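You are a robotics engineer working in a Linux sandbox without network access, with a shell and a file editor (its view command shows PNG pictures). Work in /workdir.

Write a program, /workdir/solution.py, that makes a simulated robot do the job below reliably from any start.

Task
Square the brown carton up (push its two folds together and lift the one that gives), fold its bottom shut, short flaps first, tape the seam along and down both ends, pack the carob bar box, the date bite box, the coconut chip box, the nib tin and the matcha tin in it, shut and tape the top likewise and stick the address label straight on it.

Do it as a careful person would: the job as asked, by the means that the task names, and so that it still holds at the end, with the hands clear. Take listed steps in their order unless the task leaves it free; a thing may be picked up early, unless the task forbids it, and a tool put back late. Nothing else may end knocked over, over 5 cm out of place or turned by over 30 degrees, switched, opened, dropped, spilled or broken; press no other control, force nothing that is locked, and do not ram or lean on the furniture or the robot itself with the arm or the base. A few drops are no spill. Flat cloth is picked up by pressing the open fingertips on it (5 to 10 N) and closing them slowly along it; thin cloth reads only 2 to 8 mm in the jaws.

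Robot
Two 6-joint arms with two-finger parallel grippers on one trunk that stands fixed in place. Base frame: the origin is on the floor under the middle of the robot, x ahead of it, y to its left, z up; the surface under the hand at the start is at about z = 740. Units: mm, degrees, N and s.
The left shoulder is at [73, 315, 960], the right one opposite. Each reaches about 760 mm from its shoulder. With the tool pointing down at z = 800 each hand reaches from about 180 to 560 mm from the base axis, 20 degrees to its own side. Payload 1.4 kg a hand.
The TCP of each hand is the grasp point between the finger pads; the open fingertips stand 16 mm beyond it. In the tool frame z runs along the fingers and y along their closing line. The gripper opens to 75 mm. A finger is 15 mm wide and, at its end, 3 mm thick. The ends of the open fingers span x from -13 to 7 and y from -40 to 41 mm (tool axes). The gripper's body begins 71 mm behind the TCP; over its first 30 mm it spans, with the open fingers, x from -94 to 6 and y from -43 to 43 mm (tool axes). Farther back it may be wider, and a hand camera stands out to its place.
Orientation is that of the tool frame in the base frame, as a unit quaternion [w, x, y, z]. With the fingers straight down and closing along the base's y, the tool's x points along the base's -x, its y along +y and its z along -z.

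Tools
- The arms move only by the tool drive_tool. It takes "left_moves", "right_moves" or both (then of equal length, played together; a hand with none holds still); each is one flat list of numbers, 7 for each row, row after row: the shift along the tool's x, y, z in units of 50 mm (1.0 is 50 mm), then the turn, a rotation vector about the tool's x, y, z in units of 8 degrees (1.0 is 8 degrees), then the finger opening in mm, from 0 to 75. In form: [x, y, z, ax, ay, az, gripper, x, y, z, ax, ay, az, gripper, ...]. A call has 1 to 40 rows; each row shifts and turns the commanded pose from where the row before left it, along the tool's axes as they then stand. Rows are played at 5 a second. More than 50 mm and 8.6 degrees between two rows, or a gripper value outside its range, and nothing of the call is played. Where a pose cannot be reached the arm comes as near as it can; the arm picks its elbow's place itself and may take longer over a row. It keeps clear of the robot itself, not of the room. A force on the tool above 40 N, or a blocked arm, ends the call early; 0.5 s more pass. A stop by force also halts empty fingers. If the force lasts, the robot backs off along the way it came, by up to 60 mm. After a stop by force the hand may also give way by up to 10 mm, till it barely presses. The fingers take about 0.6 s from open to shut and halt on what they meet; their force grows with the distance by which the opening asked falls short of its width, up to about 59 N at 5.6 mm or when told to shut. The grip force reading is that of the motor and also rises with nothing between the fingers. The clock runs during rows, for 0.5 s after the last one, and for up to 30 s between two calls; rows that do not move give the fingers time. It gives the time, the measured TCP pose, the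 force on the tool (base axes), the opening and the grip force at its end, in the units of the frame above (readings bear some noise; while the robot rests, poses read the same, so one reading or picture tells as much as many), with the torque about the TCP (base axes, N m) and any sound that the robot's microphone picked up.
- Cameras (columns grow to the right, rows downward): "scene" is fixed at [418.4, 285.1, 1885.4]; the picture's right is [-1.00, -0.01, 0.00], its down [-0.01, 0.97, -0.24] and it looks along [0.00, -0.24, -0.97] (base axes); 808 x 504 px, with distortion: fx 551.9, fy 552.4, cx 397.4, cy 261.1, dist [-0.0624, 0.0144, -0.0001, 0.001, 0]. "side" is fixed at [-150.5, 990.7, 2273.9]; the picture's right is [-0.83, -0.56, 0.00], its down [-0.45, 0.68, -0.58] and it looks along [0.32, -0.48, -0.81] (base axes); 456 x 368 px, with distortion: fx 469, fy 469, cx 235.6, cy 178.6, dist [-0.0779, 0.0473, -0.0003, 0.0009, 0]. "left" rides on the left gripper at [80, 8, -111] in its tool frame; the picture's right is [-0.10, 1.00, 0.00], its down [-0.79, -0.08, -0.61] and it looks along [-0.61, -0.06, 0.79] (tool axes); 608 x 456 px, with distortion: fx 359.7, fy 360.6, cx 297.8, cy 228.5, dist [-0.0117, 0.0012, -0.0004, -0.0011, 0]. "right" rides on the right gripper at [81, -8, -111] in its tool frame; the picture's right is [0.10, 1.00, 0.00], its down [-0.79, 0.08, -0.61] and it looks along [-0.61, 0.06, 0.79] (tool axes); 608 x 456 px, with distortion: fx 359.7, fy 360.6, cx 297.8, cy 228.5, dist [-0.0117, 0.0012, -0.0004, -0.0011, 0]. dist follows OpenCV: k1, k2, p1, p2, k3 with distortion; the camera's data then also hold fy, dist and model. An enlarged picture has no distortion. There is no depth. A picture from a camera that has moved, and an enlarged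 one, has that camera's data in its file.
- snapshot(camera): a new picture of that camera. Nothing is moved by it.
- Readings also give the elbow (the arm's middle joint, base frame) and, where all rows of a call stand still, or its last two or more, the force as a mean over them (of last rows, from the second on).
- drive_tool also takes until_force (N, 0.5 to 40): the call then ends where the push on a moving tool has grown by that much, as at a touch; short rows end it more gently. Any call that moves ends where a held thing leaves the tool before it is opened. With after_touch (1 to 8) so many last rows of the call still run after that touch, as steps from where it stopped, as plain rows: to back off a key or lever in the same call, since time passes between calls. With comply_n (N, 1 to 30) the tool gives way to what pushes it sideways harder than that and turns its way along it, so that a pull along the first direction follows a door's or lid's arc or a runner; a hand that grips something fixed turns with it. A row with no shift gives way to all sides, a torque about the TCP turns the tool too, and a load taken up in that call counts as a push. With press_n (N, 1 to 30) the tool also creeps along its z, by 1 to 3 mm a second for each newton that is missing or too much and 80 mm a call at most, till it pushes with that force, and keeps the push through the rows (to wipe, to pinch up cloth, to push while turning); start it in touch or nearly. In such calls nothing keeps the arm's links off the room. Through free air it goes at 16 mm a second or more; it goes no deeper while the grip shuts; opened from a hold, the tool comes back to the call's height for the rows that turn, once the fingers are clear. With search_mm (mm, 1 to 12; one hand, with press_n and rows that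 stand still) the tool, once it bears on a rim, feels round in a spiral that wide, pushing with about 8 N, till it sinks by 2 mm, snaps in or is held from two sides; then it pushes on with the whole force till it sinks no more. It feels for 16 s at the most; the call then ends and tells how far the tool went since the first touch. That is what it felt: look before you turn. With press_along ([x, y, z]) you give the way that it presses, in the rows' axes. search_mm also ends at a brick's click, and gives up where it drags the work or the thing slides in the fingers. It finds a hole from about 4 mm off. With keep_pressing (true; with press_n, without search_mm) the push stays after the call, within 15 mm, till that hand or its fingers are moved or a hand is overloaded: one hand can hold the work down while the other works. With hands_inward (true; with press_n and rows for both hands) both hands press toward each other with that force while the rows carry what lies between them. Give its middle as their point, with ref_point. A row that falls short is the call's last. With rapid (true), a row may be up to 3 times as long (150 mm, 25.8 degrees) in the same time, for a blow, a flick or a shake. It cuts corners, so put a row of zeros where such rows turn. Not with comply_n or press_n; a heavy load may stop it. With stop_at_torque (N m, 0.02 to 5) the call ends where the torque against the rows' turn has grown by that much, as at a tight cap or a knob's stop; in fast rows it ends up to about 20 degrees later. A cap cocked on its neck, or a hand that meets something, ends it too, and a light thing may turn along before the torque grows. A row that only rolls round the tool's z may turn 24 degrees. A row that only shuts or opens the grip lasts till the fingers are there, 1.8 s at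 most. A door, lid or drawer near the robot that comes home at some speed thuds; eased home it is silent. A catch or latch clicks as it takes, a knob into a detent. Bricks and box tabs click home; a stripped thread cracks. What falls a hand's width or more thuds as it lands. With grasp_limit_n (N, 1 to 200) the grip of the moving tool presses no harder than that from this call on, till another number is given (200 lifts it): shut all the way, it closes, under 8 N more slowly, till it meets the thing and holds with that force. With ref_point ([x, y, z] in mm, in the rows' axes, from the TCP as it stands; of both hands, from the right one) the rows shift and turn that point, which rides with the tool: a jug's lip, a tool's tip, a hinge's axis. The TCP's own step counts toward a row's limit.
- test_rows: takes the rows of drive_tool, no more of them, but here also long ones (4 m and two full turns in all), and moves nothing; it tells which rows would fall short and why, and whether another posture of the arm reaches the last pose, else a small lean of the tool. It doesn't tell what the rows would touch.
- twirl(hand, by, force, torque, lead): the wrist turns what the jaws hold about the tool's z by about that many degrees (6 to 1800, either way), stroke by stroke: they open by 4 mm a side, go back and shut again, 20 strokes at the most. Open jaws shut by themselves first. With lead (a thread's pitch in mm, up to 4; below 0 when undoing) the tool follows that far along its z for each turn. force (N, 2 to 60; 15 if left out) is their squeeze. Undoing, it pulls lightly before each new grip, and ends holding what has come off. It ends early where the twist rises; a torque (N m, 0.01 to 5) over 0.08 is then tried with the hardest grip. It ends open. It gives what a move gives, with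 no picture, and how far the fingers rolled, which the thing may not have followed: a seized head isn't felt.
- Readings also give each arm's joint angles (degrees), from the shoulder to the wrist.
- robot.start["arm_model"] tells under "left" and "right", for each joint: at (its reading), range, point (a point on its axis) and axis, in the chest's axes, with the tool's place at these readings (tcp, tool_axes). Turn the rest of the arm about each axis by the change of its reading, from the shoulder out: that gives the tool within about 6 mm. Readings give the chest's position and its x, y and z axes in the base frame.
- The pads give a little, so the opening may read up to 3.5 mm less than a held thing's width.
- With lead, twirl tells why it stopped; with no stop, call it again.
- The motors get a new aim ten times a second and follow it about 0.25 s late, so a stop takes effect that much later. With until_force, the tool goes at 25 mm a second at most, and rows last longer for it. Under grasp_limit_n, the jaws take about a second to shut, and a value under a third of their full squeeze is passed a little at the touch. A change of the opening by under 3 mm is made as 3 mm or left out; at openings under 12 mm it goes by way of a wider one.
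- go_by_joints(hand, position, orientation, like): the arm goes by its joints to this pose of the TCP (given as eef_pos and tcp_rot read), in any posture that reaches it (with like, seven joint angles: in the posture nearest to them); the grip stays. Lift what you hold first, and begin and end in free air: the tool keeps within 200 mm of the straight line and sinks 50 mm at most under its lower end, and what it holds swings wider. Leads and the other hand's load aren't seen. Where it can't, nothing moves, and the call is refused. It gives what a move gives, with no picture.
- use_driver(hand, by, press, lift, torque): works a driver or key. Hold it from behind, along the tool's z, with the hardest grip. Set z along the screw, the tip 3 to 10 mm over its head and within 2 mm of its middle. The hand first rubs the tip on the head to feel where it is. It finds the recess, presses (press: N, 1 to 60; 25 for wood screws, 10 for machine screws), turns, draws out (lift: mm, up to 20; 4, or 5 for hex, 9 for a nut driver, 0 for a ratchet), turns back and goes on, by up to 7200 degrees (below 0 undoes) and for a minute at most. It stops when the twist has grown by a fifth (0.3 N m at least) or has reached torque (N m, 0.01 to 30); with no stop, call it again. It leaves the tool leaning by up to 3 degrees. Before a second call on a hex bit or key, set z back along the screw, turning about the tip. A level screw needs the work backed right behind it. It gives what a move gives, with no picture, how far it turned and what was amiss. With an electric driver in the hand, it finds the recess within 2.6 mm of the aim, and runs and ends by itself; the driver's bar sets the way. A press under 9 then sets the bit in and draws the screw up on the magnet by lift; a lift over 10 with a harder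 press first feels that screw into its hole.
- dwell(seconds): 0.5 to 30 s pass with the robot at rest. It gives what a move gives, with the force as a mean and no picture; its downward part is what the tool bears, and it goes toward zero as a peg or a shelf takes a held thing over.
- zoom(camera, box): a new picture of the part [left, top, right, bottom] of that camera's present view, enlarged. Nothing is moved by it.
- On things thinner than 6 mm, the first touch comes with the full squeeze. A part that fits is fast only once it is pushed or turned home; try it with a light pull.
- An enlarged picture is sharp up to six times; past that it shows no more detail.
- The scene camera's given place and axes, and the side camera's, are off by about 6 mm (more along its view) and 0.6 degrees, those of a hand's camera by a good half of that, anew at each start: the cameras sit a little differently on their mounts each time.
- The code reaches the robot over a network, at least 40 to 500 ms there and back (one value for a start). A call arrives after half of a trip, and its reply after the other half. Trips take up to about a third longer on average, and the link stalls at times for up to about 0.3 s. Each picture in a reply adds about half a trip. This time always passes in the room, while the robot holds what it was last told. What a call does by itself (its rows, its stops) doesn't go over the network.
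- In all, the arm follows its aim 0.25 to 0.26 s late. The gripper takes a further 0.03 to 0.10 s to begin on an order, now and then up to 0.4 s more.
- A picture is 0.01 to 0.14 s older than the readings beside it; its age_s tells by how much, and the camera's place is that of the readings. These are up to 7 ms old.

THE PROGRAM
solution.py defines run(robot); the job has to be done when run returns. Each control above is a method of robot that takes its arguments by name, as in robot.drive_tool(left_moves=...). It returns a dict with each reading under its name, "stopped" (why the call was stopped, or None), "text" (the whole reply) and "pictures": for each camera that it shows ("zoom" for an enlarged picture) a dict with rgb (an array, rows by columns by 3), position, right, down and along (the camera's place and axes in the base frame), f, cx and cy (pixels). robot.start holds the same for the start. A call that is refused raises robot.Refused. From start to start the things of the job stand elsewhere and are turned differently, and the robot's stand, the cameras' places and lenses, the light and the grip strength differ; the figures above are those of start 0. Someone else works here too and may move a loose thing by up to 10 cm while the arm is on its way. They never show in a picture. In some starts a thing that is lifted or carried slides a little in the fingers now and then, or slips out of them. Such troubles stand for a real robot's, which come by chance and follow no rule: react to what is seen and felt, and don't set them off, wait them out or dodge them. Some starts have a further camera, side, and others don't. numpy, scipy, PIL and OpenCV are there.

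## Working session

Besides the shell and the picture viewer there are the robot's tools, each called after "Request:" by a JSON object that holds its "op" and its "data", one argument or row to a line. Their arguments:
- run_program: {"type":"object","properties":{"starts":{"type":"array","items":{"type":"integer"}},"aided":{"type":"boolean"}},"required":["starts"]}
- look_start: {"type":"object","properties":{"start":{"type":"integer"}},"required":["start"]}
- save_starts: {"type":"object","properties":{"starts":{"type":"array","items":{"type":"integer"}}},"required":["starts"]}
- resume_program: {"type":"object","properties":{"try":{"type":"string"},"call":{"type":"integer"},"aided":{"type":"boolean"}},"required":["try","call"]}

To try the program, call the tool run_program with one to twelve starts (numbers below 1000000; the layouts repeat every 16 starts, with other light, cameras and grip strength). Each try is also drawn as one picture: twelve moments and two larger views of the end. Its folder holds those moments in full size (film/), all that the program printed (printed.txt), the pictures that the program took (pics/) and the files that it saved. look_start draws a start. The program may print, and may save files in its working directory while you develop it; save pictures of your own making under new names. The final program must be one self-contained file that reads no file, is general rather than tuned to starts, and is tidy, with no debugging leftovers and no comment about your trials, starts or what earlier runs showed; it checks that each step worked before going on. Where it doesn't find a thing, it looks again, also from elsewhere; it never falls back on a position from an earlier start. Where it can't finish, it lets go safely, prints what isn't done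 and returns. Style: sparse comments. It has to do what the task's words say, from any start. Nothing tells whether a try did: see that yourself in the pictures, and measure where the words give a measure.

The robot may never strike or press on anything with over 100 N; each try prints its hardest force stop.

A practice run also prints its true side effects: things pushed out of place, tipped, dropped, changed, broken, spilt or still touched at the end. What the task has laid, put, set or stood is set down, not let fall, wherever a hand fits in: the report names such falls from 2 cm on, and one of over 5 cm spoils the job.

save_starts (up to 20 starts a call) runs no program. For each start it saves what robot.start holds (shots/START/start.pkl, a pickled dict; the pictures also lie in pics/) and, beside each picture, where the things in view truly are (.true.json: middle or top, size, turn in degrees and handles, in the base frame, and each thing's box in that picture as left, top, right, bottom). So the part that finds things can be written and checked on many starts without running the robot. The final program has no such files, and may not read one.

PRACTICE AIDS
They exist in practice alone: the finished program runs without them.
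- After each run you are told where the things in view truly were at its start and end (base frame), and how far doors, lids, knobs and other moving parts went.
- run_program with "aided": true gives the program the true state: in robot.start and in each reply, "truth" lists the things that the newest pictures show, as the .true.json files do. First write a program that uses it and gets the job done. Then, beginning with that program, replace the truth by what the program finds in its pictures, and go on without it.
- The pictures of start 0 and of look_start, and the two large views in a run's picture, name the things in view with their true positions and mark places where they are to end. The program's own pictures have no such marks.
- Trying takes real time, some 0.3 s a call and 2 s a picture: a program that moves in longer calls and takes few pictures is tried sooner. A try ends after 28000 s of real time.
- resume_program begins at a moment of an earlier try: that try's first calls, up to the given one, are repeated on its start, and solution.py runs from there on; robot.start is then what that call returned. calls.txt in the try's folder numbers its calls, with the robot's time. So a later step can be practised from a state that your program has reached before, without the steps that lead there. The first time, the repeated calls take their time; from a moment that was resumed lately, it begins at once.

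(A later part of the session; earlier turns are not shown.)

```bash
cd /workdir && cat src/c2_eyes.py
```

```text
TALL, SHORT = 179.0, 106.0  # height of the shut end, bottom up and bottom down
BOARD = 8
# Width, length and height of the goods, and their hues
GOODS = {"carob bar box": ((50, 120, 32), -90), "date bite box": ((48, 95, 36), 14), "coconut chip box": ((45, 90, 36), 132),
         "nib tin": ((54, 54, 38), -36), "matcha tin": ((54, 54, 38), 72)}
RED = -38
GUN = Pattern([drum(37, 8.5, 36, [57]), block((-152, -23), (-28.5, -6.5), (22, 52))])
LABEL = Pattern([block((-57, 57), (-38, 38), [75])], border=12)
SLOTS = Pattern([block((51 * s, 122 * s), (-3, 3), [12]) for s in (1, -1)])


def good_pattern(name):
    w, l, h = GOODS[name][0]
    zs = (BOARD + 4, BOARD + h)
    if w == l:
        return Pattern([drum(0, 0, w / 2, zs)], [drum(0, 0, 0.41 * w, zs[1:])])
    return Pattern([block((-w / 2, w / 2), (-l / 2, l / 2), zs)], [block((-0.3 * w, 0.3 * w), (-0.43 * l, 0.43 * l), zs[1:])])


def see_good(view, name, guess, radius):
    (w, l, _), hue = GOODS[name]
    least = 0.8 * view.wood if 0 < hue < 30 else 0.15
    place, score = good_pattern(name).find(view, view.hue(hue, least), guess, radius, 0 if w == l else 90 if radius > 60 else 25)
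    return Place(*place.origin[:2], wrap(place.yaw - 90, 180) + 90), score


def see_gun(view, guess, radius):
    place, score = GUN.find(view, view.hue(RED, 0.3), guess, radius, 180 if radius > 200 else 35)
    return Place(*place.origin[:2], wrap(place.yaw)), score


def see_label(view, guess, radius):
    """The label's x points from its overhanging end to the feeder."""
    light = cv2.morphologyEx(view.colour[..., 0], cv2.MORPH_CLOSE, np.ones((int(4 * view.scale(guess.origin)) | 1,) * 2))
    level = np.median(light[view.brown]) if view.brown.any() else np.median(light)
    white = np.clip((light - level + 0.5) / 0.6, 0, 1) * np.clip((0.8 * view.wood - np.abs(view.colour[..., 1])) / 0.12, 0, 1)
    place, score = LABEL.find(view, white.astype(np.float32), guess, radius, 90 if radius > 60 else 20)
    away = heading(place.origin - shoulder("right"))
    return Place(*place.origin[:2], wrap(place.yaw - away, 180) + away), score


def fit_flat(view, guess, radius, degrees, scaled=False):
    """Place of the flat carton, how well it shows, and by what share it looks too large."""
    def model(n):
        return guess.at(n[0], n[1], 0) + FLAT_ENDS * (1 + n[3] / 100) @ rz(guess.yaw + n[2]).T

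    scale, n = view.scale(guess.origin), np.zeros(4)
    coarse = Match(view, model, FLAT_WIDTHS, n, int(scale * (1.5 * radius + 5 * degrees)) + 8)
    n = coarse.best(grid((radius, 2), (radius, 2), (degrees, 0.7), (0, 1)), 2 * scale)
    for sigmas in ((4, 3, 3, 2), (2, 1.5, 1.5)):
        n = n + Match(view, model, FLAT_WIDTHS, n, 12).refine(V(20, 20, 5, 2 if scaled else 0.01), n * V(0, 0, 0, 1), sigmas)
    return guess.moved(*n[:3]), Match(view, model, FLAT_WIDTHS, n, 6).score(), n[3] / 100


def find_flat(view, guess, radius):
    light, size = view.colour[..., 0], int(12 * view.scale(guess.origin)) | 1
    dark = cv2.morphologyEx(light, cv2.MORPH_BLACKHAT, np.ones((size, size)))
    among_card = cv2.blur(view.brown.astype(np.float32), (3 * size, 3 * size)) > 0.6
    slots = SLOTS.find(view, np.clip(dark / 0.8, 0, 1) * among_card, guess, radius, 90)[0]
    place, score, _ = max((fit_flat(view, slots.moved(yaw=turn).moved(y=40), 10, 2) for turn in (0, 180)), key=lambda fit: fit[1])
    return Place(*place.origin[:2], wrap(place.yaw)), score


def outline(face):
    return [(a, b, 0) for a, b in zip(face, np.roll(face, -1, 0))]


def standing(top, shear, angles):
    """Faces and lines of the standing carton; the flaps are the far and near long ones, then the left and right short ones."""
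    faces, lines = [], []
    for (out, half, wide, hinge), angle in zip(((V(1, 0, 0), 77, 107, 2), (V(-1, 0, 0), 77, 107, 2),
                                               (V(0, 1, 0), 112, 72, 5.7), (V(0, -1, 0), 112, 72, 5.7)), angles):
        across, foot, edge = np.cross(UP, out), out * (half + 1), out * half + UP * (top - hinge)
        tip = edge + 75 * (np.cos(rad(angle)) * UP - np.sin(rad(angle)) * out)
        wall = V(*[foot + s * (wide + 6) * across + z * UP for s, z in ((-1, top - hinge), (-1, 0), (1, 0), (1, top - hinge))])
        flap = V(edge - wide * across, tip - wide * across, tip + wide * across, edge + wide * across)
        faces += [wall, flap]
        lines += outline(wall)[1:] + outline(flap)[:3]
    skew = V((1, np.sin(rad(shear)), 0), (0, 1, 0), (0, 0, 1))
    ends, widths = pieces(lines)
    return V(*faces) @ skew, ends @ skew, widths


def lying(angle):
    """Faces and lines of the opened carton that lies on a long wall."""
    rise = 150 * V(0, -np.cos(rad(angle)), np.sin(rad(angle))) + 3.5 * UP
    ring, x = [V(0, 111, 0), V(0, -111, 0), V(0, -111, 0) + rise, V(0, 111, 0) + rise], V(1, 0, 0)
    faces = V(*[(a - 124 * x, a + 124 * x, b + 124 * x, b - 124 * x) for a, b in zip(ring, np.roll(ring, -1, 0))])
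    lines = []
    for s in (1, -1):
        lines += [(rise + a, rise + b, width) for a, b, width in (
            (V(126 * s, -107, 0), V(126 * s, 107, 0), 0), (V(50.7 * s, -107, 0), V(50.7 * s, 107, 0), 3),
            (V(-50, 111 * s, 0), V(50, 111 * s, 0), 0), (V(51, 107 * s, 0), V(126, 107 * s, 0), 0),
            (V(-51, 107 * s, 0), V(-126, 107 * s, 0), 0))]
        lines += [(V(-124, 112 * s, 1), V(124, 112 * s, 1), 0), (V(126 * s, -107, 2), V(126 * s, 107, 2), 0)]
        lines += [(V(122 * s, y, 3), V(122 * s, y, -6) + rise, 0) for y in (111, -111)]
    return faces, *pieces(lines)


def unhidden(eye, points, faces):
    ray = eye - points
    ray /= np.linalg.norm(ray, axis=1)[:, None]
    shown = np.ones(len(points), bool)
    for corner, u, _, v in faces:
        normal = np.cross(u - corner, v - corner)
        distance = (corner - points) @ normal / (ray @ normal + 1e-9)
        hit = (points + distance[:, None] * ray - corner) @ np.linalg.pinv(V(u - corner, v - corner))
        shown &= ~((distance > 8) & np.all((hit > 0) & (hit < 1), 1))
    return shown


class Solid:
    """Fits a carton to a view. Its numbers are x, y and yaw from the guess, then those of its shape."""

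    def __init__(self, view, shape, guess, numbers):
        self.view, self.shape, self.guess, self.start = view, shape, guess, np.r_[0, 0, 0, numbers].astype(float)
        self.n, self.scale = self.start.copy(), view.scale(guess.origin + 100 * UP)

    def placed(self, n):
        place = self.guess.moved(*n[:3])
        faces, ends, widths = self.shape(*n[3:])
        return place.origin + faces @ place.axes.T, place.origin + ends @ place.axes.T, widths

    def match(self, n, mm):
        faces, ends, widths = self.placed(n)
        shown = unhidden(self.view.position, ends.mean(1), faces)
        return Match(self.view, lambda m: self.placed(m)[1], widths, n, int(mm * self.scale) + 4, shown)

    def locate(self, radius, degrees):
        changes = grid((radius, 3), (radius, 3), (degrees, 1.5))
        changes = np.c_[changes, np.zeros((len(changes), len(self.n) - 3))]
        self.n += self.match(self.n, 1.5 * radius + 2.5 * degrees).best(changes, 3 * self.scale)

    def scan(self, i, values):
        """Tries the values for one number, with a slight liking for the expected one."""
        def worth(value):
            match = self.match(np.where(np.arange(len(self.n)) == i, value, self.n), 3)
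            moving = np.abs(match.slope[:, i]) > 0
            return match.strength[moving].max(1).sum() / (match.seen[moving].max(1).sum() + 3) - 0.003 * abs(value - self.start[i])

        self.n[i] = max(values, key=worth)

    def refine(self, spread):
        for sigmas in ((3, 2.5, 2), (2, 1.5, 1.5)):
            self.n += self.match(self.n, 8).refine(np.r_[8, 8, 3, spread], 0 * self.n, V(*sigmas) * self.scale)
        return self.guess.moved(*self.n[:3]), self.match(self.n, 3).score()


def fit_tube(view, guess, radius):
    solid = Solid(view, lying, guess, [90])
    solid.locate(radius, 15)
    place, score = solid.refine([4])
    return (place, solid.n[3]), score


def fit_box(view, guess, radius, top, flaps):
    solid = Solid(view, lambda shear, *angles: standing(top, shear, angles), guess, [0, *flaps])
    solid.locate(radius, 18)
    solid.refine([2, 5, 5, 5, 5])
    for i in range(4, 8):
        solid.scan(i, np.arange(-18, 91, 6))
    solid.locate(6, 3)
    place, score = solid.refine([3, 4, 4, 4, 4])
    return (place, solid.n[3], solid.n[4:]), score


def sight_flat(view, flat):
    """Finds the flat carton in a hand's picture; gives its points, and the picture's lines that they lie on."""
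    ends = flat.origin + FLAT_ENDS @ flat.axes.T

    def model(n):
        return view.position + ((ends - view.position) @ view.axes - n[3:]) @ from_rotvec(n[:3]) @ view.axes.T

    n, still = np.zeros(6), (0, 1)
    n += Match(view, model, FLAT_WIDTHS, n, 90).best(grid((11, 0.5), (11, 0.5), (9, 1), still, still, still), 3)
    n += Match(view, model, FLAT_WIDTHS, n, 30).best(grid((1.5, 0.3), (1.5, 0.3), (2, 0.5), still, still, (24, 4)), 2)
    rough = np.r_[n[:3], 0, 0, 0]
    for sigmas in ((6, 5, 4, 4, 3), (4, 3, 2.5, 2, 2), (2, 2, 1.5, 1.5)):
        n += Match(view, model, FLAT_WIDTHS, n, 16).refine(V(3, 3, 3, 15, 15, 15), n - rough, sigmas)
    match = Match(view, model, FLAT_WIDTHS, n, 8)
    offset, trust = match.targets(np.zeros(6), 1.5)
    if match.score() > 0.52 and trust.sum() > 15:
        return ends.mean(1), match.middle + offset[:, None] * match.normal, match.normal * np.sqrt(trust)[:, None]


def fit_build(hand, sightings):
    """The arm's build that explains the sightings (joints, view, points, pixels, normals), and each one's error in pixels."""
    given = [(view.position, view.axes) for _, view, *_ in sightings]

    def errors(numbers):
        build = Build(hand, numbers)
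        for (q, view, points, pixels, normals), camera in zip(sightings, given):
            view.position, view.axes = build.camera(q, *camera)
            yield np.sum((view.project(points) - pixels) * normals, 1)
            view.position, view.axes = camera

    fit = least_squares(lambda x: np.concatenate([*errors(x), 3 * x / Build.SPREAD]), np.zeros(18), loss="soft_l1",
                        f_scale=1.5, x_scale=Build.SPREAD, max_nfev=30)
    return Build(hand, fit.x), V(*[np.linalg.norm(e) / np.linalg.norm(s[4]) for e, s in zip(errors(fit.x), sightings)])


def vantages(hand, target, count):
    """Postures, as different as can be, in which the hand's camera looks at the target."""
    rng, found = np.random.default_rng(0), []
    for yaw, pitch, lean, roll, distance in rng.uniform((-135, -15, -30, -60, 240), (135, 40, 30, 60, 340), (1500, 5)):
        R = rz(yaw) @ ry(-pitch) @ rx(lean) @ DOWN @ rz(roll)
        p = target - R @ (V(80, 8 * SIDE[hand], -111) + distance * V(-0.39, 0, 0.92))
        q, room = ik(hand, p, R)
        if room > 12 and 865 < p[2] < 970 and 230 < p[0] < 510 and -130 < p[1] * SIDE[hand] < 330 and links(hand, q)[3][2] > 950:
            found.append((p, R, q * V(2, 1, 1, 1, 1, 0.6)))
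    chosen = found[:1]
    while len(chosen) < min(count, len(found)):
        chosen.append(max(found, key=lambda a: min(np.linalg.norm(a[2] - b[2]) for b in chosen)))
    return [(p, R, 75) for p, R, q in sorted(chosen, key=lambda a: a[2][5])]


class Room:
    """The bare table, from a view in which the carton still lies flat."""
    CENTRE, HALF, STEP = V(450, -100, TABLE + 3), 700, 3

    def __init__(self, view, flat):
        brown, known = view.plan(view.brown.astype(np.float32), self.CENTRE, self.HALF, self.STEP)
        bare = ((brown > 0.5) & (known > 0.5)).astype(np.uint8)
        carton = cv2.fillConvexPoly(np.zeros_like(bare), cv2.convexHull(self.cells(flat.origin + FLAT_ENDS[:, 0] @ flat.axes.T)), 1)
        carton = cv2.dilate(carton, np.ones((3, 3)))
        parts = ndimage.label(cv2.morphologyEx(bare | carton, cv2.MORPH_OPEN, np.ones((4, 4))))[0]
        bare = parts == parts[tuple(self.cells(flat.origin)[::-1])]
        wood = cv2.morphologyEx((bare & (carton == 0)).astype(np.uint8), cv2.MORPH_OPEN, np.ones((4, 4)))
        table = cv2.fillConvexPoly(np.zeros_like(carton), cv2.convexHull(cv2.findNonZero(wood)), 1)
        self.inland = (ndimage.distance_transform_edt(table) - ndimage.distance_transform_edt(1 - table)) * self.STEP
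        taken = ndimage.binary_opening(~bare & (self.inland > 12) & (known > 0.5), np.ones((5, 5)))
        self.space = (ndimage.distance_transform_edt(~taken) - ndimage.distance_transform_edt(taken)) * self.STEP

    def cells(self, points):
        n = self.HALF // self.STEP
        return np.clip(np.round((points - self.CENTRE)[..., :2] / self.STEP) + n, 0, 2 * n).astype(np.int32)

    def least(self, chart, place, points):
        column, row = self.cells(place.origin + points @ place.axes[:, :2].T).T
        return chart[row, column].min()


def rim(xs, ys):
    corners = V((xs[0], ys[0]), (xs[1], ys[0]), (xs[1], ys[1]), (xs[0], ys[1]))
    return np.vstack([np.linspace(a, b, 16) for a, b, _ in outline(corners)])


class Eyes:
    def __init__(self, arms):
        self.arms = arms
        pictures = arms.robot.start["pictures"]
        self.fixed = {name: View(pictures[name]) for name in ("scene", "side") if name in pictures}
        self.shift = {name: np.zeros(3) for name in self.fixed}

    def look(self, camera, around=None, radius=0):
        arms, box = self.arms, None
        if around is not None:
            whole = self.fixed[camera]
            centre, half = whole.project(around - self.shift[camera]), radius * whole.scale(around)
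            half = np.minimum(half * whole.size / whole.size[1], whole.size / 2)
            centre = np.clip(centre, half, whole.size - half)
            box = [int(v) for v in (*(centre - half), *(centre + half))]
        reply = arms.call("zoom", camera=camera, box=box) if box else arms.call("snapshot", camera=camera)
        view = View(reply["pictures"]["zoom" if box else camera])
        if camera in SIDE:
            view.position, view.axes = arms.build[camera].camera(arms.joints(camera), view.position, view.axes)
        else:
            view.position = view.position + self.shift[camera]
        for h in SIDE:
            view.cover(arms.build[h].links(arms.joints(h)), arms.width(h), own=h == camera)
        return view

    def from_hand(self, target):
        """A view of the target from the nearer hand, held high."""
        hand = "left" if target[1] > 0 else "right"
        way = target - shoulder(hand)
        p = shoulder(hand) + rz(heading(way)) @ V(300, 0, 70)
        pitch = deg(np.arctan2(np.hypot(*way[:2]) - 230, 1130 - target[2])) - 24
        self.arms.go(hand, (p, rz(heading(way)) @ ry(-np.clip(pitch, 0, 40)) @ DOWN, None), by_joints=True, hold=4)
        view = self.look(hand)
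        self.arms.park(hand)
        return view

    def seek(self, what, see, around, size, radius, least):
        """Looks for a thing near where it should be, then farther afield and from elsewhere."""
        views = [lambda: (self.look("scene", around, size + radius), radius), lambda: (self.look("scene", around, size + 150), 130)]
        views += [lambda: (self.look("side", around, size + 150), 130)] * ("side" in self.fixed)
        for take in views + [lambda: (self.from_hand(around), 130)]:
            found, score = see(*take())
            self.arms.job.note(what, score * 100)
            if score > least:
                return found
        raise Trouble(f"the {what} was not found")

    def clear_the_view(self):
        """Chooses resting places from which the arms hide little of the table."""
        eye = self.fixed["scene"].position
        table = block(np.linspace(220, 640, 8), np.linspace(-570, 420, 16), (TABLE + 30,))
        points = np.vstack([table, block(np.linspace(270, 560, 6), np.linspace(-170, 150, 6), (TABLE + 250,))])
        rays = (points - eye) / np.linalg.norm(points - eye, axis=1)[:, None]
        for h, s in SIDE.items():
            def hidden(pose):
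                centres, radii = zip(*spheres(links(h, ik(h, *pose)[0])))
                return (np.linalg.norm(np.cross((centres - eye)[:, None], rays), axis=2) < V(*radii)[:, None] + 15).any(0).sum()

            places = [(a, shoulder(h) + rz(s * a) @ V(r, 0, 60)) for r in (235, 195, 160) for a in (12, 30, 50, 70)]
            poses = [(p, rz(s * a) @ ry(-15) @ DOWN) for a, p in places if p[1] > -445]
            self.arms.rest[h] = min(poses, key=hidden)

    def flat(self, guess, radius=30):
        return self.seek("flat carton", lambda view, r: find_flat(view, guess.moved(y=-40), r), guess.at(0, -75, 10), 190, radius, 0.58)

    def first_flat(self):
        """Finds the carton; its size tells how far off the cameras are, and the scene camera sets the frame for all."""
        guess, score = find_flat(self.look("scene"), Place(420, -60, 0), 330)
        flat = self.flat(guess if score > 0.58 else Place(420, 0, 0))
        for camera in self.fixed:
            view = self.look(camera, flat.at(0, -75, 10), 230)
            seen, score, excess = fit_flat(view, flat, 45, 2, scaled=True)
            if score > 0.58:
                self.shift[camera] += excess * (seen.origin - view.position) + flat.origin - seen.origin
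        return flat

    def calibrate(self, hand, flat):
        """Learns the arm's build from what its camera sees of the flat carton."""
        arms, sightings = self.arms, []
        arms.build[hand] = Build(hand)
        for pose in vantages(hand, flat.at(0, -75, 10), 10):
            arms.go(hand, pose, by_joints=True, speed=45, spin=8, hold=3)
            view = self.look(hand)
            sighting = sight_flat(view, flat)
            if sighting:
                sightings.append((arms.joints(hand), view, *sighting))
        arms.park(hand)
        while len(sightings) >= 6:
            build, errors = fit_build(hand, sightings)
            if errors.max() < 2.5:
                self.arms.job.note("build", hand, len(sightings), errors * 10, build.numbers)
                arms.build[hand] = build
                arms.by_joints(hand, *arms.rest[hand])
                return True
            del sightings[np.argmax(errors)]
        return False

    def tube(self, guess):
        return self.seek("opened carton", lambda view, r: fit_tube(view, guess, r), guess.at(0, 0, 90), 160, 45, 0.45)

    def box(self, guess, top, flaps):
        """Place of the standing carton, how far it is out of square, and the angles of its flaps."""
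        return self.seek("carton", lambda view, r: fit_box(view, guess, r, top, flaps), guess.at(0, 0, 0.7 * top), 145, 42, 0.5)

    def gun(self, guess, radius=40):
        return self.seek("tape gun", lambda view, r: see_gun(view, guess, r), guess.at(0, 0, 50), 150, radius, 0.55)

    def good(self, name, guess, radius=70):
        return self.seek(name, lambda view, r: see_good(view, name, guess, r), guess.at(0, 0, 40), 60, radius, 0.5)

    def label(self, guess, radius=70):
        return self.seek("address label", lambda view, r: see_label(view, guess, r), guess.at(0, 0, 75), 70, radius, 0.6)
```

```bash
cd /workdir && head -c 29000 src/d_steps.py
```

```text
FOLD_AT = Place(390, -8, 17)  # both hands reach the short flaps here
TAPE_AT = Place(445, -20, 60)  # here the gun passes the holding arm
ROLLER, ROLL = V(141.5, -50.5, 0), V(37, 8.5, 0)  # in the gun's frame
GUN_Z = 37
TURN_GRIP, TAPE_GRIP = V(-52, -17.5, 0), V(-38, -17.5, 0)
TURN_HAND, TAPE_HAND = ry(-18) @ DOWN, ry(-10) @ DOWN @ rz(180)
CLAMP_HAND = {"left": rz(210) @ ry(-60) @ DOWN @ rz(-45), "right": rz(15) @ ry(-55) @ DOWN @ rz(100)}
LEAN = 20  # the far long flap stays at this angle over the short flaps
# Where each good goes in the carton (across, along, underside), and the hand's pitch as it takes and leaves it
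STOW = {"carob bar box": (33, -30, 8, 14, 14), "date bite box": (-33, -30, 8, 14, 14),
        "coconut chip box": (-31, -28, 44, 14, 14), "nib tin": (31, -57, 40, 20, 24), "matcha tin": (31, 1, 40, 16, 5)}
LABEL_HAND, LABEL_X = ry(-63) @ DOWN @ rz(-90), -33
HOLD = 21  # N with which the left hand keeps the carton down


def along_seam(pitch, lean=0):
    """Fingers closing across the seam, pointing away from its near end and, by lean, to the near side."""
    return rz(-90) @ rx(-lean) @ ry(-pitch) @ DOWN


def on_flap(half, angle, r, off):
    """Outward and upward place of a point that stands off a flap's outer face."""
    a = rad(angle)
    return half - r * np.sin(a) + off * np.cos(a), r * np.cos(a) + off * np.sin(a)


class Job:
    def __init__(self, robot):
        self.arms = Arms(robot)
        self.eyes = Eyes(self.arms)
        self.box = self.gun = self.gun_home = None
        self.top = TALL

    def survey(self):
        self.arms.park()
        self.eyes.survey()
        self.box, self.gun_home = self.eyes.flat(), self.eyes.gun()
        self.gun = self.gun_home

    def slide(self, start, end, z, half, across):
        """Slides a flat-topped thing from start to end under the fingertips of both hands."""
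        arms = self.arms

        def tips(k, up):
            frame, pair = start.towards(end, k), {}
            for h, s in SIDE.items():
                p = frame.origin + rz(across + (k - 0.5) * (end.yaw - start.yaw)) @ V(0, s * half, z + up)
                far = p - shoulder(h)
                R = rz(heading(far)) @ ry(-np.interp(np.hypot(*far[:2]), [400, 540], [12, 26])) @ DOWN
                pair[h] = (p - 16 * R[:, 2], R, 0)
            return pair

        arms.move(**both(tips(0, 110)), by_joints=True, hold=0)
        arms.move(**both(tips(0, 25)), hold=0)
        arms.move(**both(tips(0, 3)), speed=6, hold=0)
        arms.move(push={h: -4 * UP for h in SIDE})
        way = {h: tips(1, 0)[h][0] - tips(0, 0)[h][0] for h in SIDE}
        push = {h: 3 * w / max(np.linalg.norm(w), 10) - 3.5 * UP for h, w in way.items()}
        arms.move(**both(*[tips(k, 3) for k in np.linspace(0, 1, 7)[1:]]), speed=7, push=push, hold=3)
        arms.move(push=FREE)
        arms.move(**both(tips(1, 25), tips(1, 110)), speed=20, hold=0)

    def lay_out(self):
        low, high = self.eyes.free_span
        y = np.clip(-25, low + 295, high - 145) if high - low > 440 else (low + high) / 2 + 75
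        goal = Place(max(400, self.eyes.table_front + 90), y - 75, 0)
        for _ in range(7):
            middle = self.box.moved(y=-75)
            if middle.near(goal, 15, 6):
                return
            end = Place(*goal.origin[:2], middle.yaw + np.clip(-middle.yaw, -40, 40))
            self.slide(middle, end, 9, 95, 0)
            self.arms.park()
            self.box = self.eyes.flat(end.moved(y=75))
        raise Trouble("the flat carton would not slide into place")

    def square(self):
        """Pushes the folds together and swings the one that rises over, a little past square."""
        arms, flat = self.arms, self.box
        C = flat.axes

        def folds(gap, z, lean):
            return {"left": flat.tip(0, 115 + gap, z[0], rx(-22) @ rz(25) @ ry(-10) @ DOWN, 0),
                    "right": flat.tip(0, -265 - gap, z[1], rx(-lean) @ rz(-25 * (lean < 0)) @ ry(-10) @ DOWN, 0)}

        def squeeze(left, down, right):
            return {"left": C @ V(0, -left, -down), "right": C @ V(0, right, 0)}

        def backstop(t):
            k = np.clip((t - 24) / 48, 0, 1)
            return flat.tip(0, 115, floor[0], rx(-22 - 13 * k) @ rz(25 - 25 * k) @ ry(-10) @ DOWN)

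        def lifter(t):
            c, s = np.cos(rad(t)), np.sin(rad(t))
            A = rx(-max(8, heading((220 + 150 * c, 150 * s)) - 8)) @ ry(-10 - t / 9) @ DOWN
            return flat.tip(*V(0, -113 - 150 * c, floor[1] + 150 * s) + A[:, 2] * np.clip((t - 15) * 0.7, 0, 20), A)

        def swing(start, end, force, hold=0):
            ts = np.linspace(start, end, abs(end - start) // 3 + 1)[1:]
            diagonal = unit(V(0, 220 + 150 * np.cos(rad(end)), -150 * np.sin(rad(end))))
            arms.move(left=[backstop(t) for t in ts], right=[lifter(t) for t in ts], hold=hold,
                      push={"left": C @ V(0, -0.7 * force, -5), "right": force * C @ diagonal})

        arms.move(**both(folds(16, (150, 150), -12)), by_joints=True, hold=0)
        for lean, rise in [(-12, 5), (-12, 4), (10, 0), (-12, 6), (-12, 3), (10, 1), (-12, 7), (-12, 5)]:
            arms.move(**both(folds(16, (25, 25), lean)), hold=0)
            arms.move(**both(folds(16, (-4, -4), lean)), speed=12)
            floor = V(*[arms.tip(h)[2] - TABLE for h in SIDE])
            z = floor + V(0, rise)
            arms.move(**both(folds(16, z, lean)), speed=3)
            arms.move(**both(folds(0, z, lean)), speed=4, push=squeeze(4, 3, 3))
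            arms.move(hold=3, push=squeeze(12, 6, 13))
            if np.linalg.norm(arms.tip("left") - arms.tip("right")) > 352:
                arms.move(**both(folds(0, z + V(0, 8), lean)), speed=2, hold=3, ramp=6, push=squeeze(30, 13, 35))
                arms.go("right", folds(-3, z + V(0, 32), lean)["right"], speed=3, hold=0)
                swing(15, 24, 10)
                swing(24, 51, 4)
                swing(51, 72, 3, 2)
                lag = (arms.aim["right"][0] - arms.pose("right")[0]) @ C[:, 1]
                self.note("square", lean, rise, floor, lag)
                if lag < 32:
                    break
                swing(72, 15, 3)
            arms.move(**both(folds(0, z + V(0, 2), lean)), speed=8, push=squeeze(4, 3, 3))
            arms.move(**both(folds(18, z + 3, lean)), speed=6, push=FREE)
        else:
            raise Trouble("neither fold of the carton would rise")
        swing(72, 114, 4)
        arms.shift("right", C @ V(0, 48, -15), speed=6)
        arms.dwell(7)
        p, stop = arms.aim["right"][0], backstop(114)[0]
        arms.go("right", (p + C @ V(0, -110, 35), None, None), (p + C @ V(0, -210, 45), None, None),
                speed=12, hold=0, push=FREE["right"])
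        arms.move(push=FREE)
        arms.move(left=[(stop + C @ V(0, 20, 30), None, None), (stop + C @ V(0, 70, 170), None, None)],
                  right=[(p + C @ V(0, -220, 100), None, None)], hold=0)
        arms.park()
        self.box, angle = self.eyes.tube(flat)
        if abs(angle - 90) > 15:
            raise Trouble("the carton is not square")

    def stand(self):
        """Lifts the lying carton by its upper bottom flap and stands it bottom up."""
        arms, tube = self.arms, self.box
        goal = FOLD_AT.moved(x=5, y=-5, yaw=-2)

        def hand(pitch):
            return ry(-pitch) @ DOWN @ rz(-90)

        def holding(x, z):
            return goal.tip(*V(x, 0, z) - 35 * hand(20)[:, 2], hand(20))

        A = hand(45)
        inward, across = A[:, 2], unit(V(1, 0, 1))
        edge = V(-125.5, 0, 155) + 40 * inward + 20 * across
        arms.go("right", tube.tip(*edge - 90 * inward + 40 * UP, A, 75), by_joints=True, hold=0)
        arms.go("right", tube.tip(*edge - 60 * inward, A), tube.tip(*edge, A), speed=15)
        arms.go("right", tube.tip(*edge + 72 * across, A), speed=12, hold=0)
        arms.fingers("right", 0)
        self.note("flap", arms.width("right"))
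        arms.go("right", holding(-65, 245), speed=14, spin=4)
        arms.go("right", *[holding(228 * np.sin(rad(a)) - 75, 228 * np.cos(rad(a))) for a in (10, 20, 30, 41)], speed=12)
        arms.fingers("right", 75)
        arms.shift("right", 10 * UP - 75 * arms.aim["right"][1][:, 2])
        arms.park()
        self.box = self.eyes.box(goal, self.top, 0, 0)

    def tow(self, goal, spot, attitude):
        """Takes the carton, which the left hand has by a flap, to the goal."""
        path = [self.box.towards(goal, k).tip(*spot, attitude) for k in (0.25, 0.5, 0.75, 1)]
        self.arms.go("left", *path, speed=8, spin=3)
        self.arms.settle("left")
        self.box = goal

    def let_flap_go(self, spot, lean):
        arms = self.arms
        arms.fingers("left", 50)
        arms.untrim("left")
        arms.shift("left", self.box.axes @ ry(-lean) @ V(0, 25, 95 - spot[2] + self.top), speed=12, hold=0)
        arms.park("left")

    def drag(self, goal, short, lean, mm=15, degrees=4):
        """Moves the open carton by its far long flap, which leans inward by lean."""
        arms, A = self.arms, along_seam(35, -lean)
        spot = V(76.7, 40, self.top - 2) + ry(-lean) @ V(0, 0, 45)
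        for _ in range(4):
            if self.box.near(goal, mm, degrees):
                return
            arms.go("left", self.box.tip(*spot + ry(-lean) @ V(0, 35, 55), A, 70), by_joints=True, hold=0)
            arms.go("left", self.box.tip(*spot, A), speed=12)
            arms.fingers("left", 0, grasp_limit_n=200)
            self.tow(goal, spot, A)
            self.let_flap_go(spot, lean)
            self.box = self.eyes.box(goal, self.top, short, lean)
        raise Trouble("the carton would not move into place")

    def fold(self, half, hinge, finger, off, end):
        """Folds two opposite flaps inward at once; the push follows the angle and radius that the hands read."""
        arms, box = self.arms, self.box
        out = {h: s * (V(0, 1, 0) if half > 100 else V(1, 0, 0)) for h, s in SIDE.items()}

        def radius(a):
            return np.interp(a, [30, 90], [58, 50])

        def pair(a, away=0, up=0):
            tips = {}
            for h in SIDE:
                x, z = on_flap(half, a, radius(a), off[h])
                spot, attitude, grip = finger(h, a)
                tips[h] = box.tip(*spot + out[h] * (x + away) + UP * (hinge + z + up), attitude, grip)
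            return tips

        arms.move(**both(pair(0, 22, 50)), by_joints=True, hold=0)
        arms.move(**both(pair(0, 22)), speed=10)
        arms.settle(*SIDE)
        arms.move(**both(pair(0)), speed=10)
        force, angle, stalled = {h: V(2, 0) for h in SIDE}, dict.fromkeys(SIDE, 0), 0
        while min(angle.values()) < end and stalled < 5:
            least = min(angle.values())
            goal = min(least + 14, end + 6)
            c, s = np.cos(rad(goal - 6)), np.sin(rad(goal - 6))
            push = {h: box.axes @ (f[0] * (-c * out[h] - s * UP) + f[1] * (c * UP - s * out[h])) for h, f in force.items()}
            arms.move(**both(pair(goal)), speed=8, hold=1, ramp=2, push=push)
            for h in SIDE:
                p = box.local(arms.tip(h)) - finger(h, goal)[0]
                x, z = half - p @ out[h], p[2] - hinge
                r = np.hypot(x, z)
                angle[h] = deg(np.arctan2(x, z) + np.arcsin(min(1, off[h] / r)))
                force[h] = np.clip(force[h] + V((goal - angle[h] - 3) * 0.22, (radius(angle[h]) - r) * 0.2), [1, -5], [17, 6])
            self.note("fold", goal, angle, force)
            stalled = stalled + 1 if min(angle.values()) < least + 1.5 else 0
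        arms.untrim()
        arms.move(**both(pair(end - 20, 0, 4), pair(45, 10, 20), pair(20, 10, 55)), speed=15, hold=0, push=FREE)
        arms.park()

    def fold_short(self):
        def finger(h, a):
            return V(10, 0, 0), rz(90 - 90 * SIDE[h]) @ along_seam(27, -12 * SIDE[h]), 0

        self.drag(FOLD_AT, 0, 0, 25, 8)
        self.fold(111.7, self.top - 5.7, finger, {"left": 7, "right": 7}, 98)
        self.box = self.eyes.box(self.box, self.top, 55, 0)

    def trap_short(self):
        """Presses the short flaps flat and, as they would spring back, bends the far long flap over their edges."""
        arms, box, top = self.arms, self.box, self.top

        def bridge(z):
            return box.tip(-18, 59, top + z, rz(6) @ along_seam(-44), 0)

        def pinch(lean, r=34, opening=0, place=box):
            return place.tip(*V(76.7, 70, top - 2) + ry(-lean) @ V(0, 0, r), along_seam(48, -lean), opening)

        arms.go("right", bridge(105), by_joints=True, hold=0)
        arms.go("right", bridge(62), speed=15)
        arms.settle("right")
        arms.go("right", bridge(-4), speed=8, push=-5 * UP, ramp=9)
        arms.settle("right")
        arms.go("left", pinch(0, 115, 60), by_joints=True, hold=0)
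        arms.go("left", pinch(0, opening=60), speed=12)
        arms.settle("left")
        arms.fingers("left", 0, grasp_limit_n=200)
        arms.go("left", pinch(13), pinch(26), spin=4)
        arms.untrim("right")
        arms.go("right", bridge(40), speed=12, hold=0, push=FREE["right"])
        arms.shift("right", box.axes @ V(-10, -50, 70), hold=0)
        arms.park("right")
        arms.go("left", *[pinch(lean) for lean in (40, 54, 68)], spin=4, hold=3)
        arms.go("left", *[pinch(lean) for lean in (54, 38, LEAN)], spin=5, hold=0)
        arms.go("left", *[pinch(LEAN, place=box.towards(TAPE_AT, k)) for k in (0.25, 0.5, 0.75, 1)], speed=8, spin=3)
        arms.settle("left")
        arms.fingers("left", 50)
        arms.untrim("left")
        arms.go("left", pinch(LEAN, 115, 50, TAPE_AT), speed=12, hold=0)
        arms.park("left")
        self.box = self.eyes.box(TAPE_AT, top, 88, LEAN)

    def fold_long(self):
        def finger(h, a):
            return V(0, 35, 0), *((along_seam(27, 25), 0) if h == "left" else (ry(-33) @ DOWN, 70))

        self.drag(TAPE_AT, 88, LEAN)
        self.fold(76.7, self.top - 2, finger, {"left": 6, "right": 7}, 88)
        self.box = self.eyes.box(self.box, self.top, 88, 48)

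    def at_gun(self, place, spot, attitude, up, grip=None):
        return place.at(*spot + UP * (GUN_Z + up)), place.axes @ attitude, grip

    def grasp_gun(self, spot, attitude):
        arms = self.arms
        arms.go("right", self.at_gun(self.gun, spot, attitude, 120, 60), by_joints=True, spin=8, hold=0)
        arms.go("right", self.at_gun(self.gun, spot, attitude, 35))
        arms.settle("right")
        self.eyes.gun_below(self.gun)
        arms.go("right", self.at_gun(self.gun, spot, attitude, 0), speed=8)
        arms.fingers("right", 0, hold=4, grasp_limit_n=200)
        self.note("handle", arms.width("right"))
        arms.untrim("right")
        arms.go("right", self.at_gun(self.gun, spot, attitude, 24), speed=6, push=3.5 * UP)

    def lay_gun(self, place, spot, attitude):
        arms = self.arms
        arms.go("right", self.at_gun(place, spot, attitude, 24), speed=10, spin=5)
        arms.settle("right", times=2)
        arms.go("right", self.at_gun(place, spot, attitude, 0), speed=5, push=FREE["right"], ramp=9)
        arms.fingers("right", 60)
        arms.untrim("right")
        arms.go("right", self.at_gun(place, spot, attitude, 120), hold=0)
        arms.park("right")
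        self.gun = self.eyes.gun(place)

    def turn_gun(self, goal):
        self.grasp_gun(TURN_GRIP, TURN_HAND)
        self.lay_gun(goal, TURN_GRIP, TURN_HAND)

    def ready_gun(self):
        """Turns the gun about its roll until the hand can take it the way that taping needs."""
        roll = self.gun.at(*ROLL)
        for turn in range(0, 120, 4):
            goal = Place(*(roll - rz(self.gun.yaw + turn) @ ROLL)[:2], self.gun.yaw + turn)
            twist = ik("right", *self.at_gun(goal, TAPE_GRIP, TAPE_HAND, 0)[:2])[0][5]
            if 0 < twist < (107 if turn else 111):
                return self.turn_gun(goal) if turn else None
        raise Trouble("the tape gun lies out of reach")

    def hold_shut(self):
        """Presses both long flaps down, one finger on each, beyond the middle of the seam."""
        arms, A = self.arms, along_seam(25)
        arms.go("left", self.box.tip(0, 57, self.top + 95, A, 70), by_joints=True, hold=0)
        arms.go("left", self.box.tip(0, 57, self.top + 55, A), speed=15)
        arms.settle("left")
        for up, share, opening in ((35, 0, 70), (22, 0.25, 62), (10, 0.5, 56), (0, 0.8, 54), (0, 1, 54)):
            arms.go("left", self.box.tip(0, 57, self.top + up, A, opening), speed=8, hold=1, ramp=2, push=-HOLD * share * UP)
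            arms.trim("left", [UP], 0.5)
        self.note("shut", self.box.local(arms.tip("left")) - self.top * UP)

    def hold_aside(self):
        arms, A = self.arms, along_seam(20, 22)
        arms.untrim("left")
        arms.shift("left", self.box.axes @ V(0, 25, 25), speed=6, hold=0, push=FREE["left"])
        arms.go("left", self.box.tip(60, 60, self.top + 25, A, 0), self.box.tip(57, 15, self.top + 20, A), speed=10)
        arms.settle("left")
        arms.go("left", self.box.tip(57, 15, self.top - 2, A), speed=6, hold=0)
        arms.go("left", push=-HOLD * UP, ramp=4, hold=3)

    def with_gun(self, y, z, tilt):
        """Pose of the hand that has the gun's roller over the seam, z above the carton's top."""
        A = self.box.axes @ np.array([[0, 0, -1], [0, -1, 0], [-1, 0, 0]]) @ rz(-tilt)
        return self.box.at(0, y, self.top + z) + A @ (TAPE_GRIP - self.roller), A @ TAPE_HAND, None

    def roll(self, *points, force=(0, 0), contact=None, gain=0.5, **options):
        """Takes the roller through (y, z, tilt) with a force along y and z; gives the y and z that it reached."""
        arms, box = self.arms, self.box
        path = [self.with_gun(*point) for point in points]
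        lever, push = box.at(0, points[-1][0], self.top + points[-1][1]) - path[-1][0], box.axes @ V(0, *force)
        brace = -HOLD * UP - np.clip(force[0], -5, 6) * box.axes[:, 1]
        arms.move(right=path, push={"right": np.r_[push + 4 * UP, np.cross(lever / 1000, push)], "left": brace}, **options)
        if gain:
            arms.trim("right", [box.axes[:, contact]] if contact else [], gain, lever)
        p, R = arms.pose("right")
        at = box.local(p + R @ TAPE_HAND.T @ (self.roller - TAPE_GRIP)) - self.top * UP
        self.note("roll", points[-1], force, "->", at, " ".join(arms.sounds[self.heard:]))
        self.heard = len(arms.sounds)
        return at[1:]

    def run_tape(self):
        arms, roll = self.arms, self.roll
        arms.go("right", self.with_gun(-150, 30, 10), by_joints=True, hold=0, push=4 * UP)
        roll((-150, -10, 10), speed=15, gain=0.8)
        roll((-145, -45, 10), speed=10, gain=0.8)
        roll((-136, -62, 10), speed=6)
        loose = arms.offset["right"]
        y, z = roll((-122, -62, 10), force=(3, 0), contact=1, speed=4, hold=3)
        roll((y, -62, 10), force=(8, 0), contact=1)
        for height in (-44, -28, -12):
            y, z = roll((y - 3, height, 10), force=(7.5, 0), contact=1, speed=4)
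        wall, arms.offset["right"] = y - 4, loose
        for height in range(-4, 32, 6):
            y, z = roll((wall + np.clip(height, 0, 8), height, 10), force=(1.5, 0), gain=0, speed=3)
            if y > wall + 10 and z > 0:
                break
        else:
            raise Trouble("the roller did not get over the near edge")
        y, top = roll((max(y, wall + 22), z + 2, 10), force=(1, 0), gain=0, speed=3, hold=0)
        y, top = roll((y + 8, 12, 10), force=(2, -7), contact=2, speed=3)
        for along, tilt in ((wall + 62, 6), (wall + 96, 0)):
            y, top = roll((along, top, tilt), force=(1, -7), contact=2, speed=6, spin=3)
        self.hold_aside()
        for along, tilt in ((-5, -10), (20, -22), (45, -35), (75, -50), (wall + 226, -57)):
            y, top = roll((along, top, tilt), force=(0, -7), contact=2, speed=6, spin=3)
        for along in wall + np.arange(233, 280, 6):
            y, z = roll((along, top - 2, -57), force=(0, -4), gain=0, speed=3)
            if z < top - 9:
                break
        else:
            raise Trouble("the roller did not get over the far edge")
        y, z = roll((y - 2, top - 28, -57), force=(-3, -1), contact=1, speed=3)
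        for depth in (34, 54, 74):
            y, z = roll((y + 3, top - depth, -57), force=(-7.5, 0), contact=1, speed=4)
        del arms.sounds[:]
        self.heard = 0
        for tilt in (-50, -43, -36, -29, -22):
            roll((y + 4, top - 74, tilt), force=(-5, 0), gain=0, spin=3, hold=1)
            if "snap" in arms.sounds:
                break
        else:
            raise Trouble("the tape did not tear off")
        roll((y + 40, top - 66, tilt), (y + 45, 40, tilt), (y, 75, -25), gain=0, speed=12, hold=0)

    def tape(self):
        arms = self.arms
        self.roller, self.heard = ROLLER, 0
        self.gun = self.eyes.gun(self.gun)
        self.grasp_gun(TAPE_GRIP, TAPE_HAND)
        arms.go("right", self.at_gun(self.gun, TAPE_GRIP, TAPE_HAND, 140), hold=0)
        self.hold_shut()
        self.run_tape()
        arms.untrim("left")
        arms.shift("left", self.box.axes @ V(15, 0, 25), speed=6, hold=0, push=FREE["left"])
        arms.shift("left", self.box.axes @ V(40, 20, 30), hold=0)
        arms.go("right", self.with_gun(0, 85, -10), hold=0)
        arms.untrim("right")
        arms.go("right", self.at_gun(self.gun, TAPE_GRIP, TAPE_HAND, 150), by_joints=True, hold=0)
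        arms.park("left")
        self.lay_gun(self.gun, TAPE_GRIP, TAPE_HAND)
        self.box = self.eyes.box(self.box, self.top, 90, 90)

    def clamped(self, place, y, z, gap=-2):
        return {h: place.tip(s * (78.5 + gap), y, z, CLAMP_HAND[h], 0) for h, s in SIDE.items()}

    def clamp(self, y, z, force):
        """Holds the carton between the fingertips of both hands, on its long walls."""
        arms, box = self.arms, self.box
        arms.move(**both(self.clamped(box, y, z + 130, 50)), by_joints=True, hold=0)
        arms.move(**both(self.clamped(box, y, z + 15, 30)), speed=20, hold=0)
        arms.move(**both(self.clamped(box, y, z, 14)), speed=8)
        arms.settle(*SIDE, times=2)
        arms.move(**both(self.clamped(box, y, z)), speed=4, hold=0)
        arms.move(push={h: -s * force * box.axes[:, 0] for h, s in SIDE.items()}, ramp=4, hold=4)

    def unclamp(self, place, y, z):
        arms = self.arms
        arms.move(**both(self.clamped(place, y, z, 3)), push=FREE, ramp=4, hold=3)
        arms.untrim()
        arms.move(**both(self.clamped(place, y, z + 5, 28), self.clamped(place, y, z + 130, 50)), speed=15, hold=0)
        arms.park()

    def turn_over(self):
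        """Lifts the carton off centre, so that it swings round, and sets it down on its taped end."""
        arms, box = self.arms, self.box
        self.clamp(45, 88, 13)
        for y, z in ((55, 120), (80, 160), (110, 185), (130, 204), (125, 186), (90, 180), (45, 162), (10, 133), (-12, 98)):
            arms.move(**both(self.clamped(box, y, z)), speed=8, hold=1)
            for h in SIDE:
                arms.trim(h, [box.axes[:, 0]], 0.4)
        self.unclamp(box, -12, 98)
        self.top = SHORT
        self.box = self.eyes.box(box.moved(y=28), self.top, 0, 0)

    def pick(self, name):
        arms, A = self.arms, along_seam(STOW[name][3])
        width = GOODS[name][0][0]
        good = self.eyes.good(name)
        opening = min(75, width + 20)
        arms.go("left", good.tip(0, 0, 125, A, opening), by_joints=True, hold=0)
        for _ in range(4):
            arms.go("left", good.tip(0, 0, 70, A), speed=15)
            arms.settle("left")
            good, before = self.eyes.good(name, good), good
            if good.near(before, 6, 5):
                break
        arms.go("left", good.tip(0, 0, 21, A), speed=9)
        self.note("lag", good.local(arms.tip("left")))
        arms.settle("left")
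        arms.fingers("left", 0, hold=5, grasp_limit_n=11)
        self.note("width", arms.width("left"), width)
        arms.untrim("left")
        arms.go("left", good.tip(0, 0, 60, A), speed=8, hold=0)
        arms.go("left", good.tip(0, 0, 215, along_seam(14)), speed=20, hold=0)

    def stow(self, name):
        arms, box = self.arms, self.box
        x, y, z, _, pitch = STOW[name]
        lean = -13 * np.sign(x)

        def inside(k, up, opening=None):
            return box.tip(k * x, y + (1 - k) * (-26 - y) * 0.5, up, along_seam(pitch, k * lean), opening)

        arms.go("left", box.tip(0, -26, 215, along_seam(14)), speed=20, spin=4)
        arms.settle("left")
        arms.go("left", inside(0.4, 135), inside(0.8, 105), speed=10, spin=4, hold=0)
        arms.go("left", inside(1, z + 48), speed=8, spin=4)
        arms.settle("left")
        arms.go("left", inside(1, z + 12), speed=6)
        self.note("stow", box.local(arms.tip("left")), arms.width("left"))
        arms.fingers("left", arms.width("left") + 11)
        arms.untrim("left")
        arms.go("left", inside(1, z + 55), inside(0.7, 115), inside(0.3, 150), box.tip(0, -26, 205, along_seam(14)),
                speed=12, hold=0)

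    def pack(self):
        self.drag(FOLD_AT, 0, 0)
        for name in GOODS:
            self.pick(name)
            self.stow(name)
            self.arms.park("left")
        self.box = self.eyes.box(self.box, self.top, 0, 0)

    def take_label(self):
        """Pinches the end that overhangs the feeder and peels the label off."""
        arms, label = self.arms, self.eyes.label()
        A = LABEL_HAND
        while ik("right", *label.tip(-42, 0, 77, A)[:2])[0][5] < -105:
            A = A @ rz(2)
        arms.go("right", label.tip(-130, 0, 170, A, 36), by_joints=True, hold=0)
        arms.go("right", label.tip(-85, 0, 92, A), speed=15)
        arms.settle("right", times=2)
        label = self.eyes.label(label)
        arms.go("right", label.tip(-42, 0, 77, A), speed=8)
        arms.settle("right", times=2)
        arms.fingers("right", 0, hold=5, grasp_limit_n=200)
        arms.go("right", label.tip(-42, 0, 140, A), speed=5, hold=0)
        arms.go("right", label.tip(-80, 0, 215, A), speed=10, hold=0)
        arms.untrim("right")

    def lay_label(self):
        """Lets the hanging end touch first and draws the label down flat behind it."""
        arms, A = self.arms, rz(-90) @ LABEL_HAND
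        place = self.box.moved(x=LABEL_X)

        def arc(angle, up=0):
            return place.tip(0, -57 + 98 * np.cos(rad(angle)), self.top + 98 * np.sin(rad(angle)) + up, A)

        arms.go("right", arc(44, 50), by_joints=True, speed=20)
        arms.go("right", arc(44, 28), speed=8)
        arms.settle("right", times=2)
        for angle in (44, 32, 20, 10, 4):
            arms.go("right", arc(angle, 4), speed=5)
            arms.trim("right", gain=0.5)
        arms.go("right", arc(4, 8)[:2] + (10,), hold=4)
        arms.go("right", place.tip(0, 62, self.top + 16, A), speed=3, hold=0)
        arms.untrim()
        arms.go("right", place.tip(0, 100, self.top + 25, A), place.tip(0, 100, self.top + 70, A), speed=8, hold=0)
        arms.park("right")

    def press_label(self):
        arms, place, A = self.arms, self.box.moved(x=LABEL_X), along_seam(20)
        arms.go("left", place.tip(0, 0, self.top + 70, A, 54), by_joints=True, hold=0)
        arms.go("left", place.tip(0, 0, self.top + 25, A), speed=15)
        arms.settle("left")
        for opening in (54, 16):
            dabs = [place.tip(0, y, self.top + z, A, opening) for y in (0, -22, -44, 22, 44) for z in (20, -20, -20, 20)]
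            arms.go("left", *dabs, speed=14)
        arms.go("left", place.tip(0, 44, self.top + 70, A), hold=0)
        arms.park("left")

    def gun_back(self):
        if not self.gun.near(self.gun_home, 15, 8):
            self.turn_gun(self.gun_home)
```

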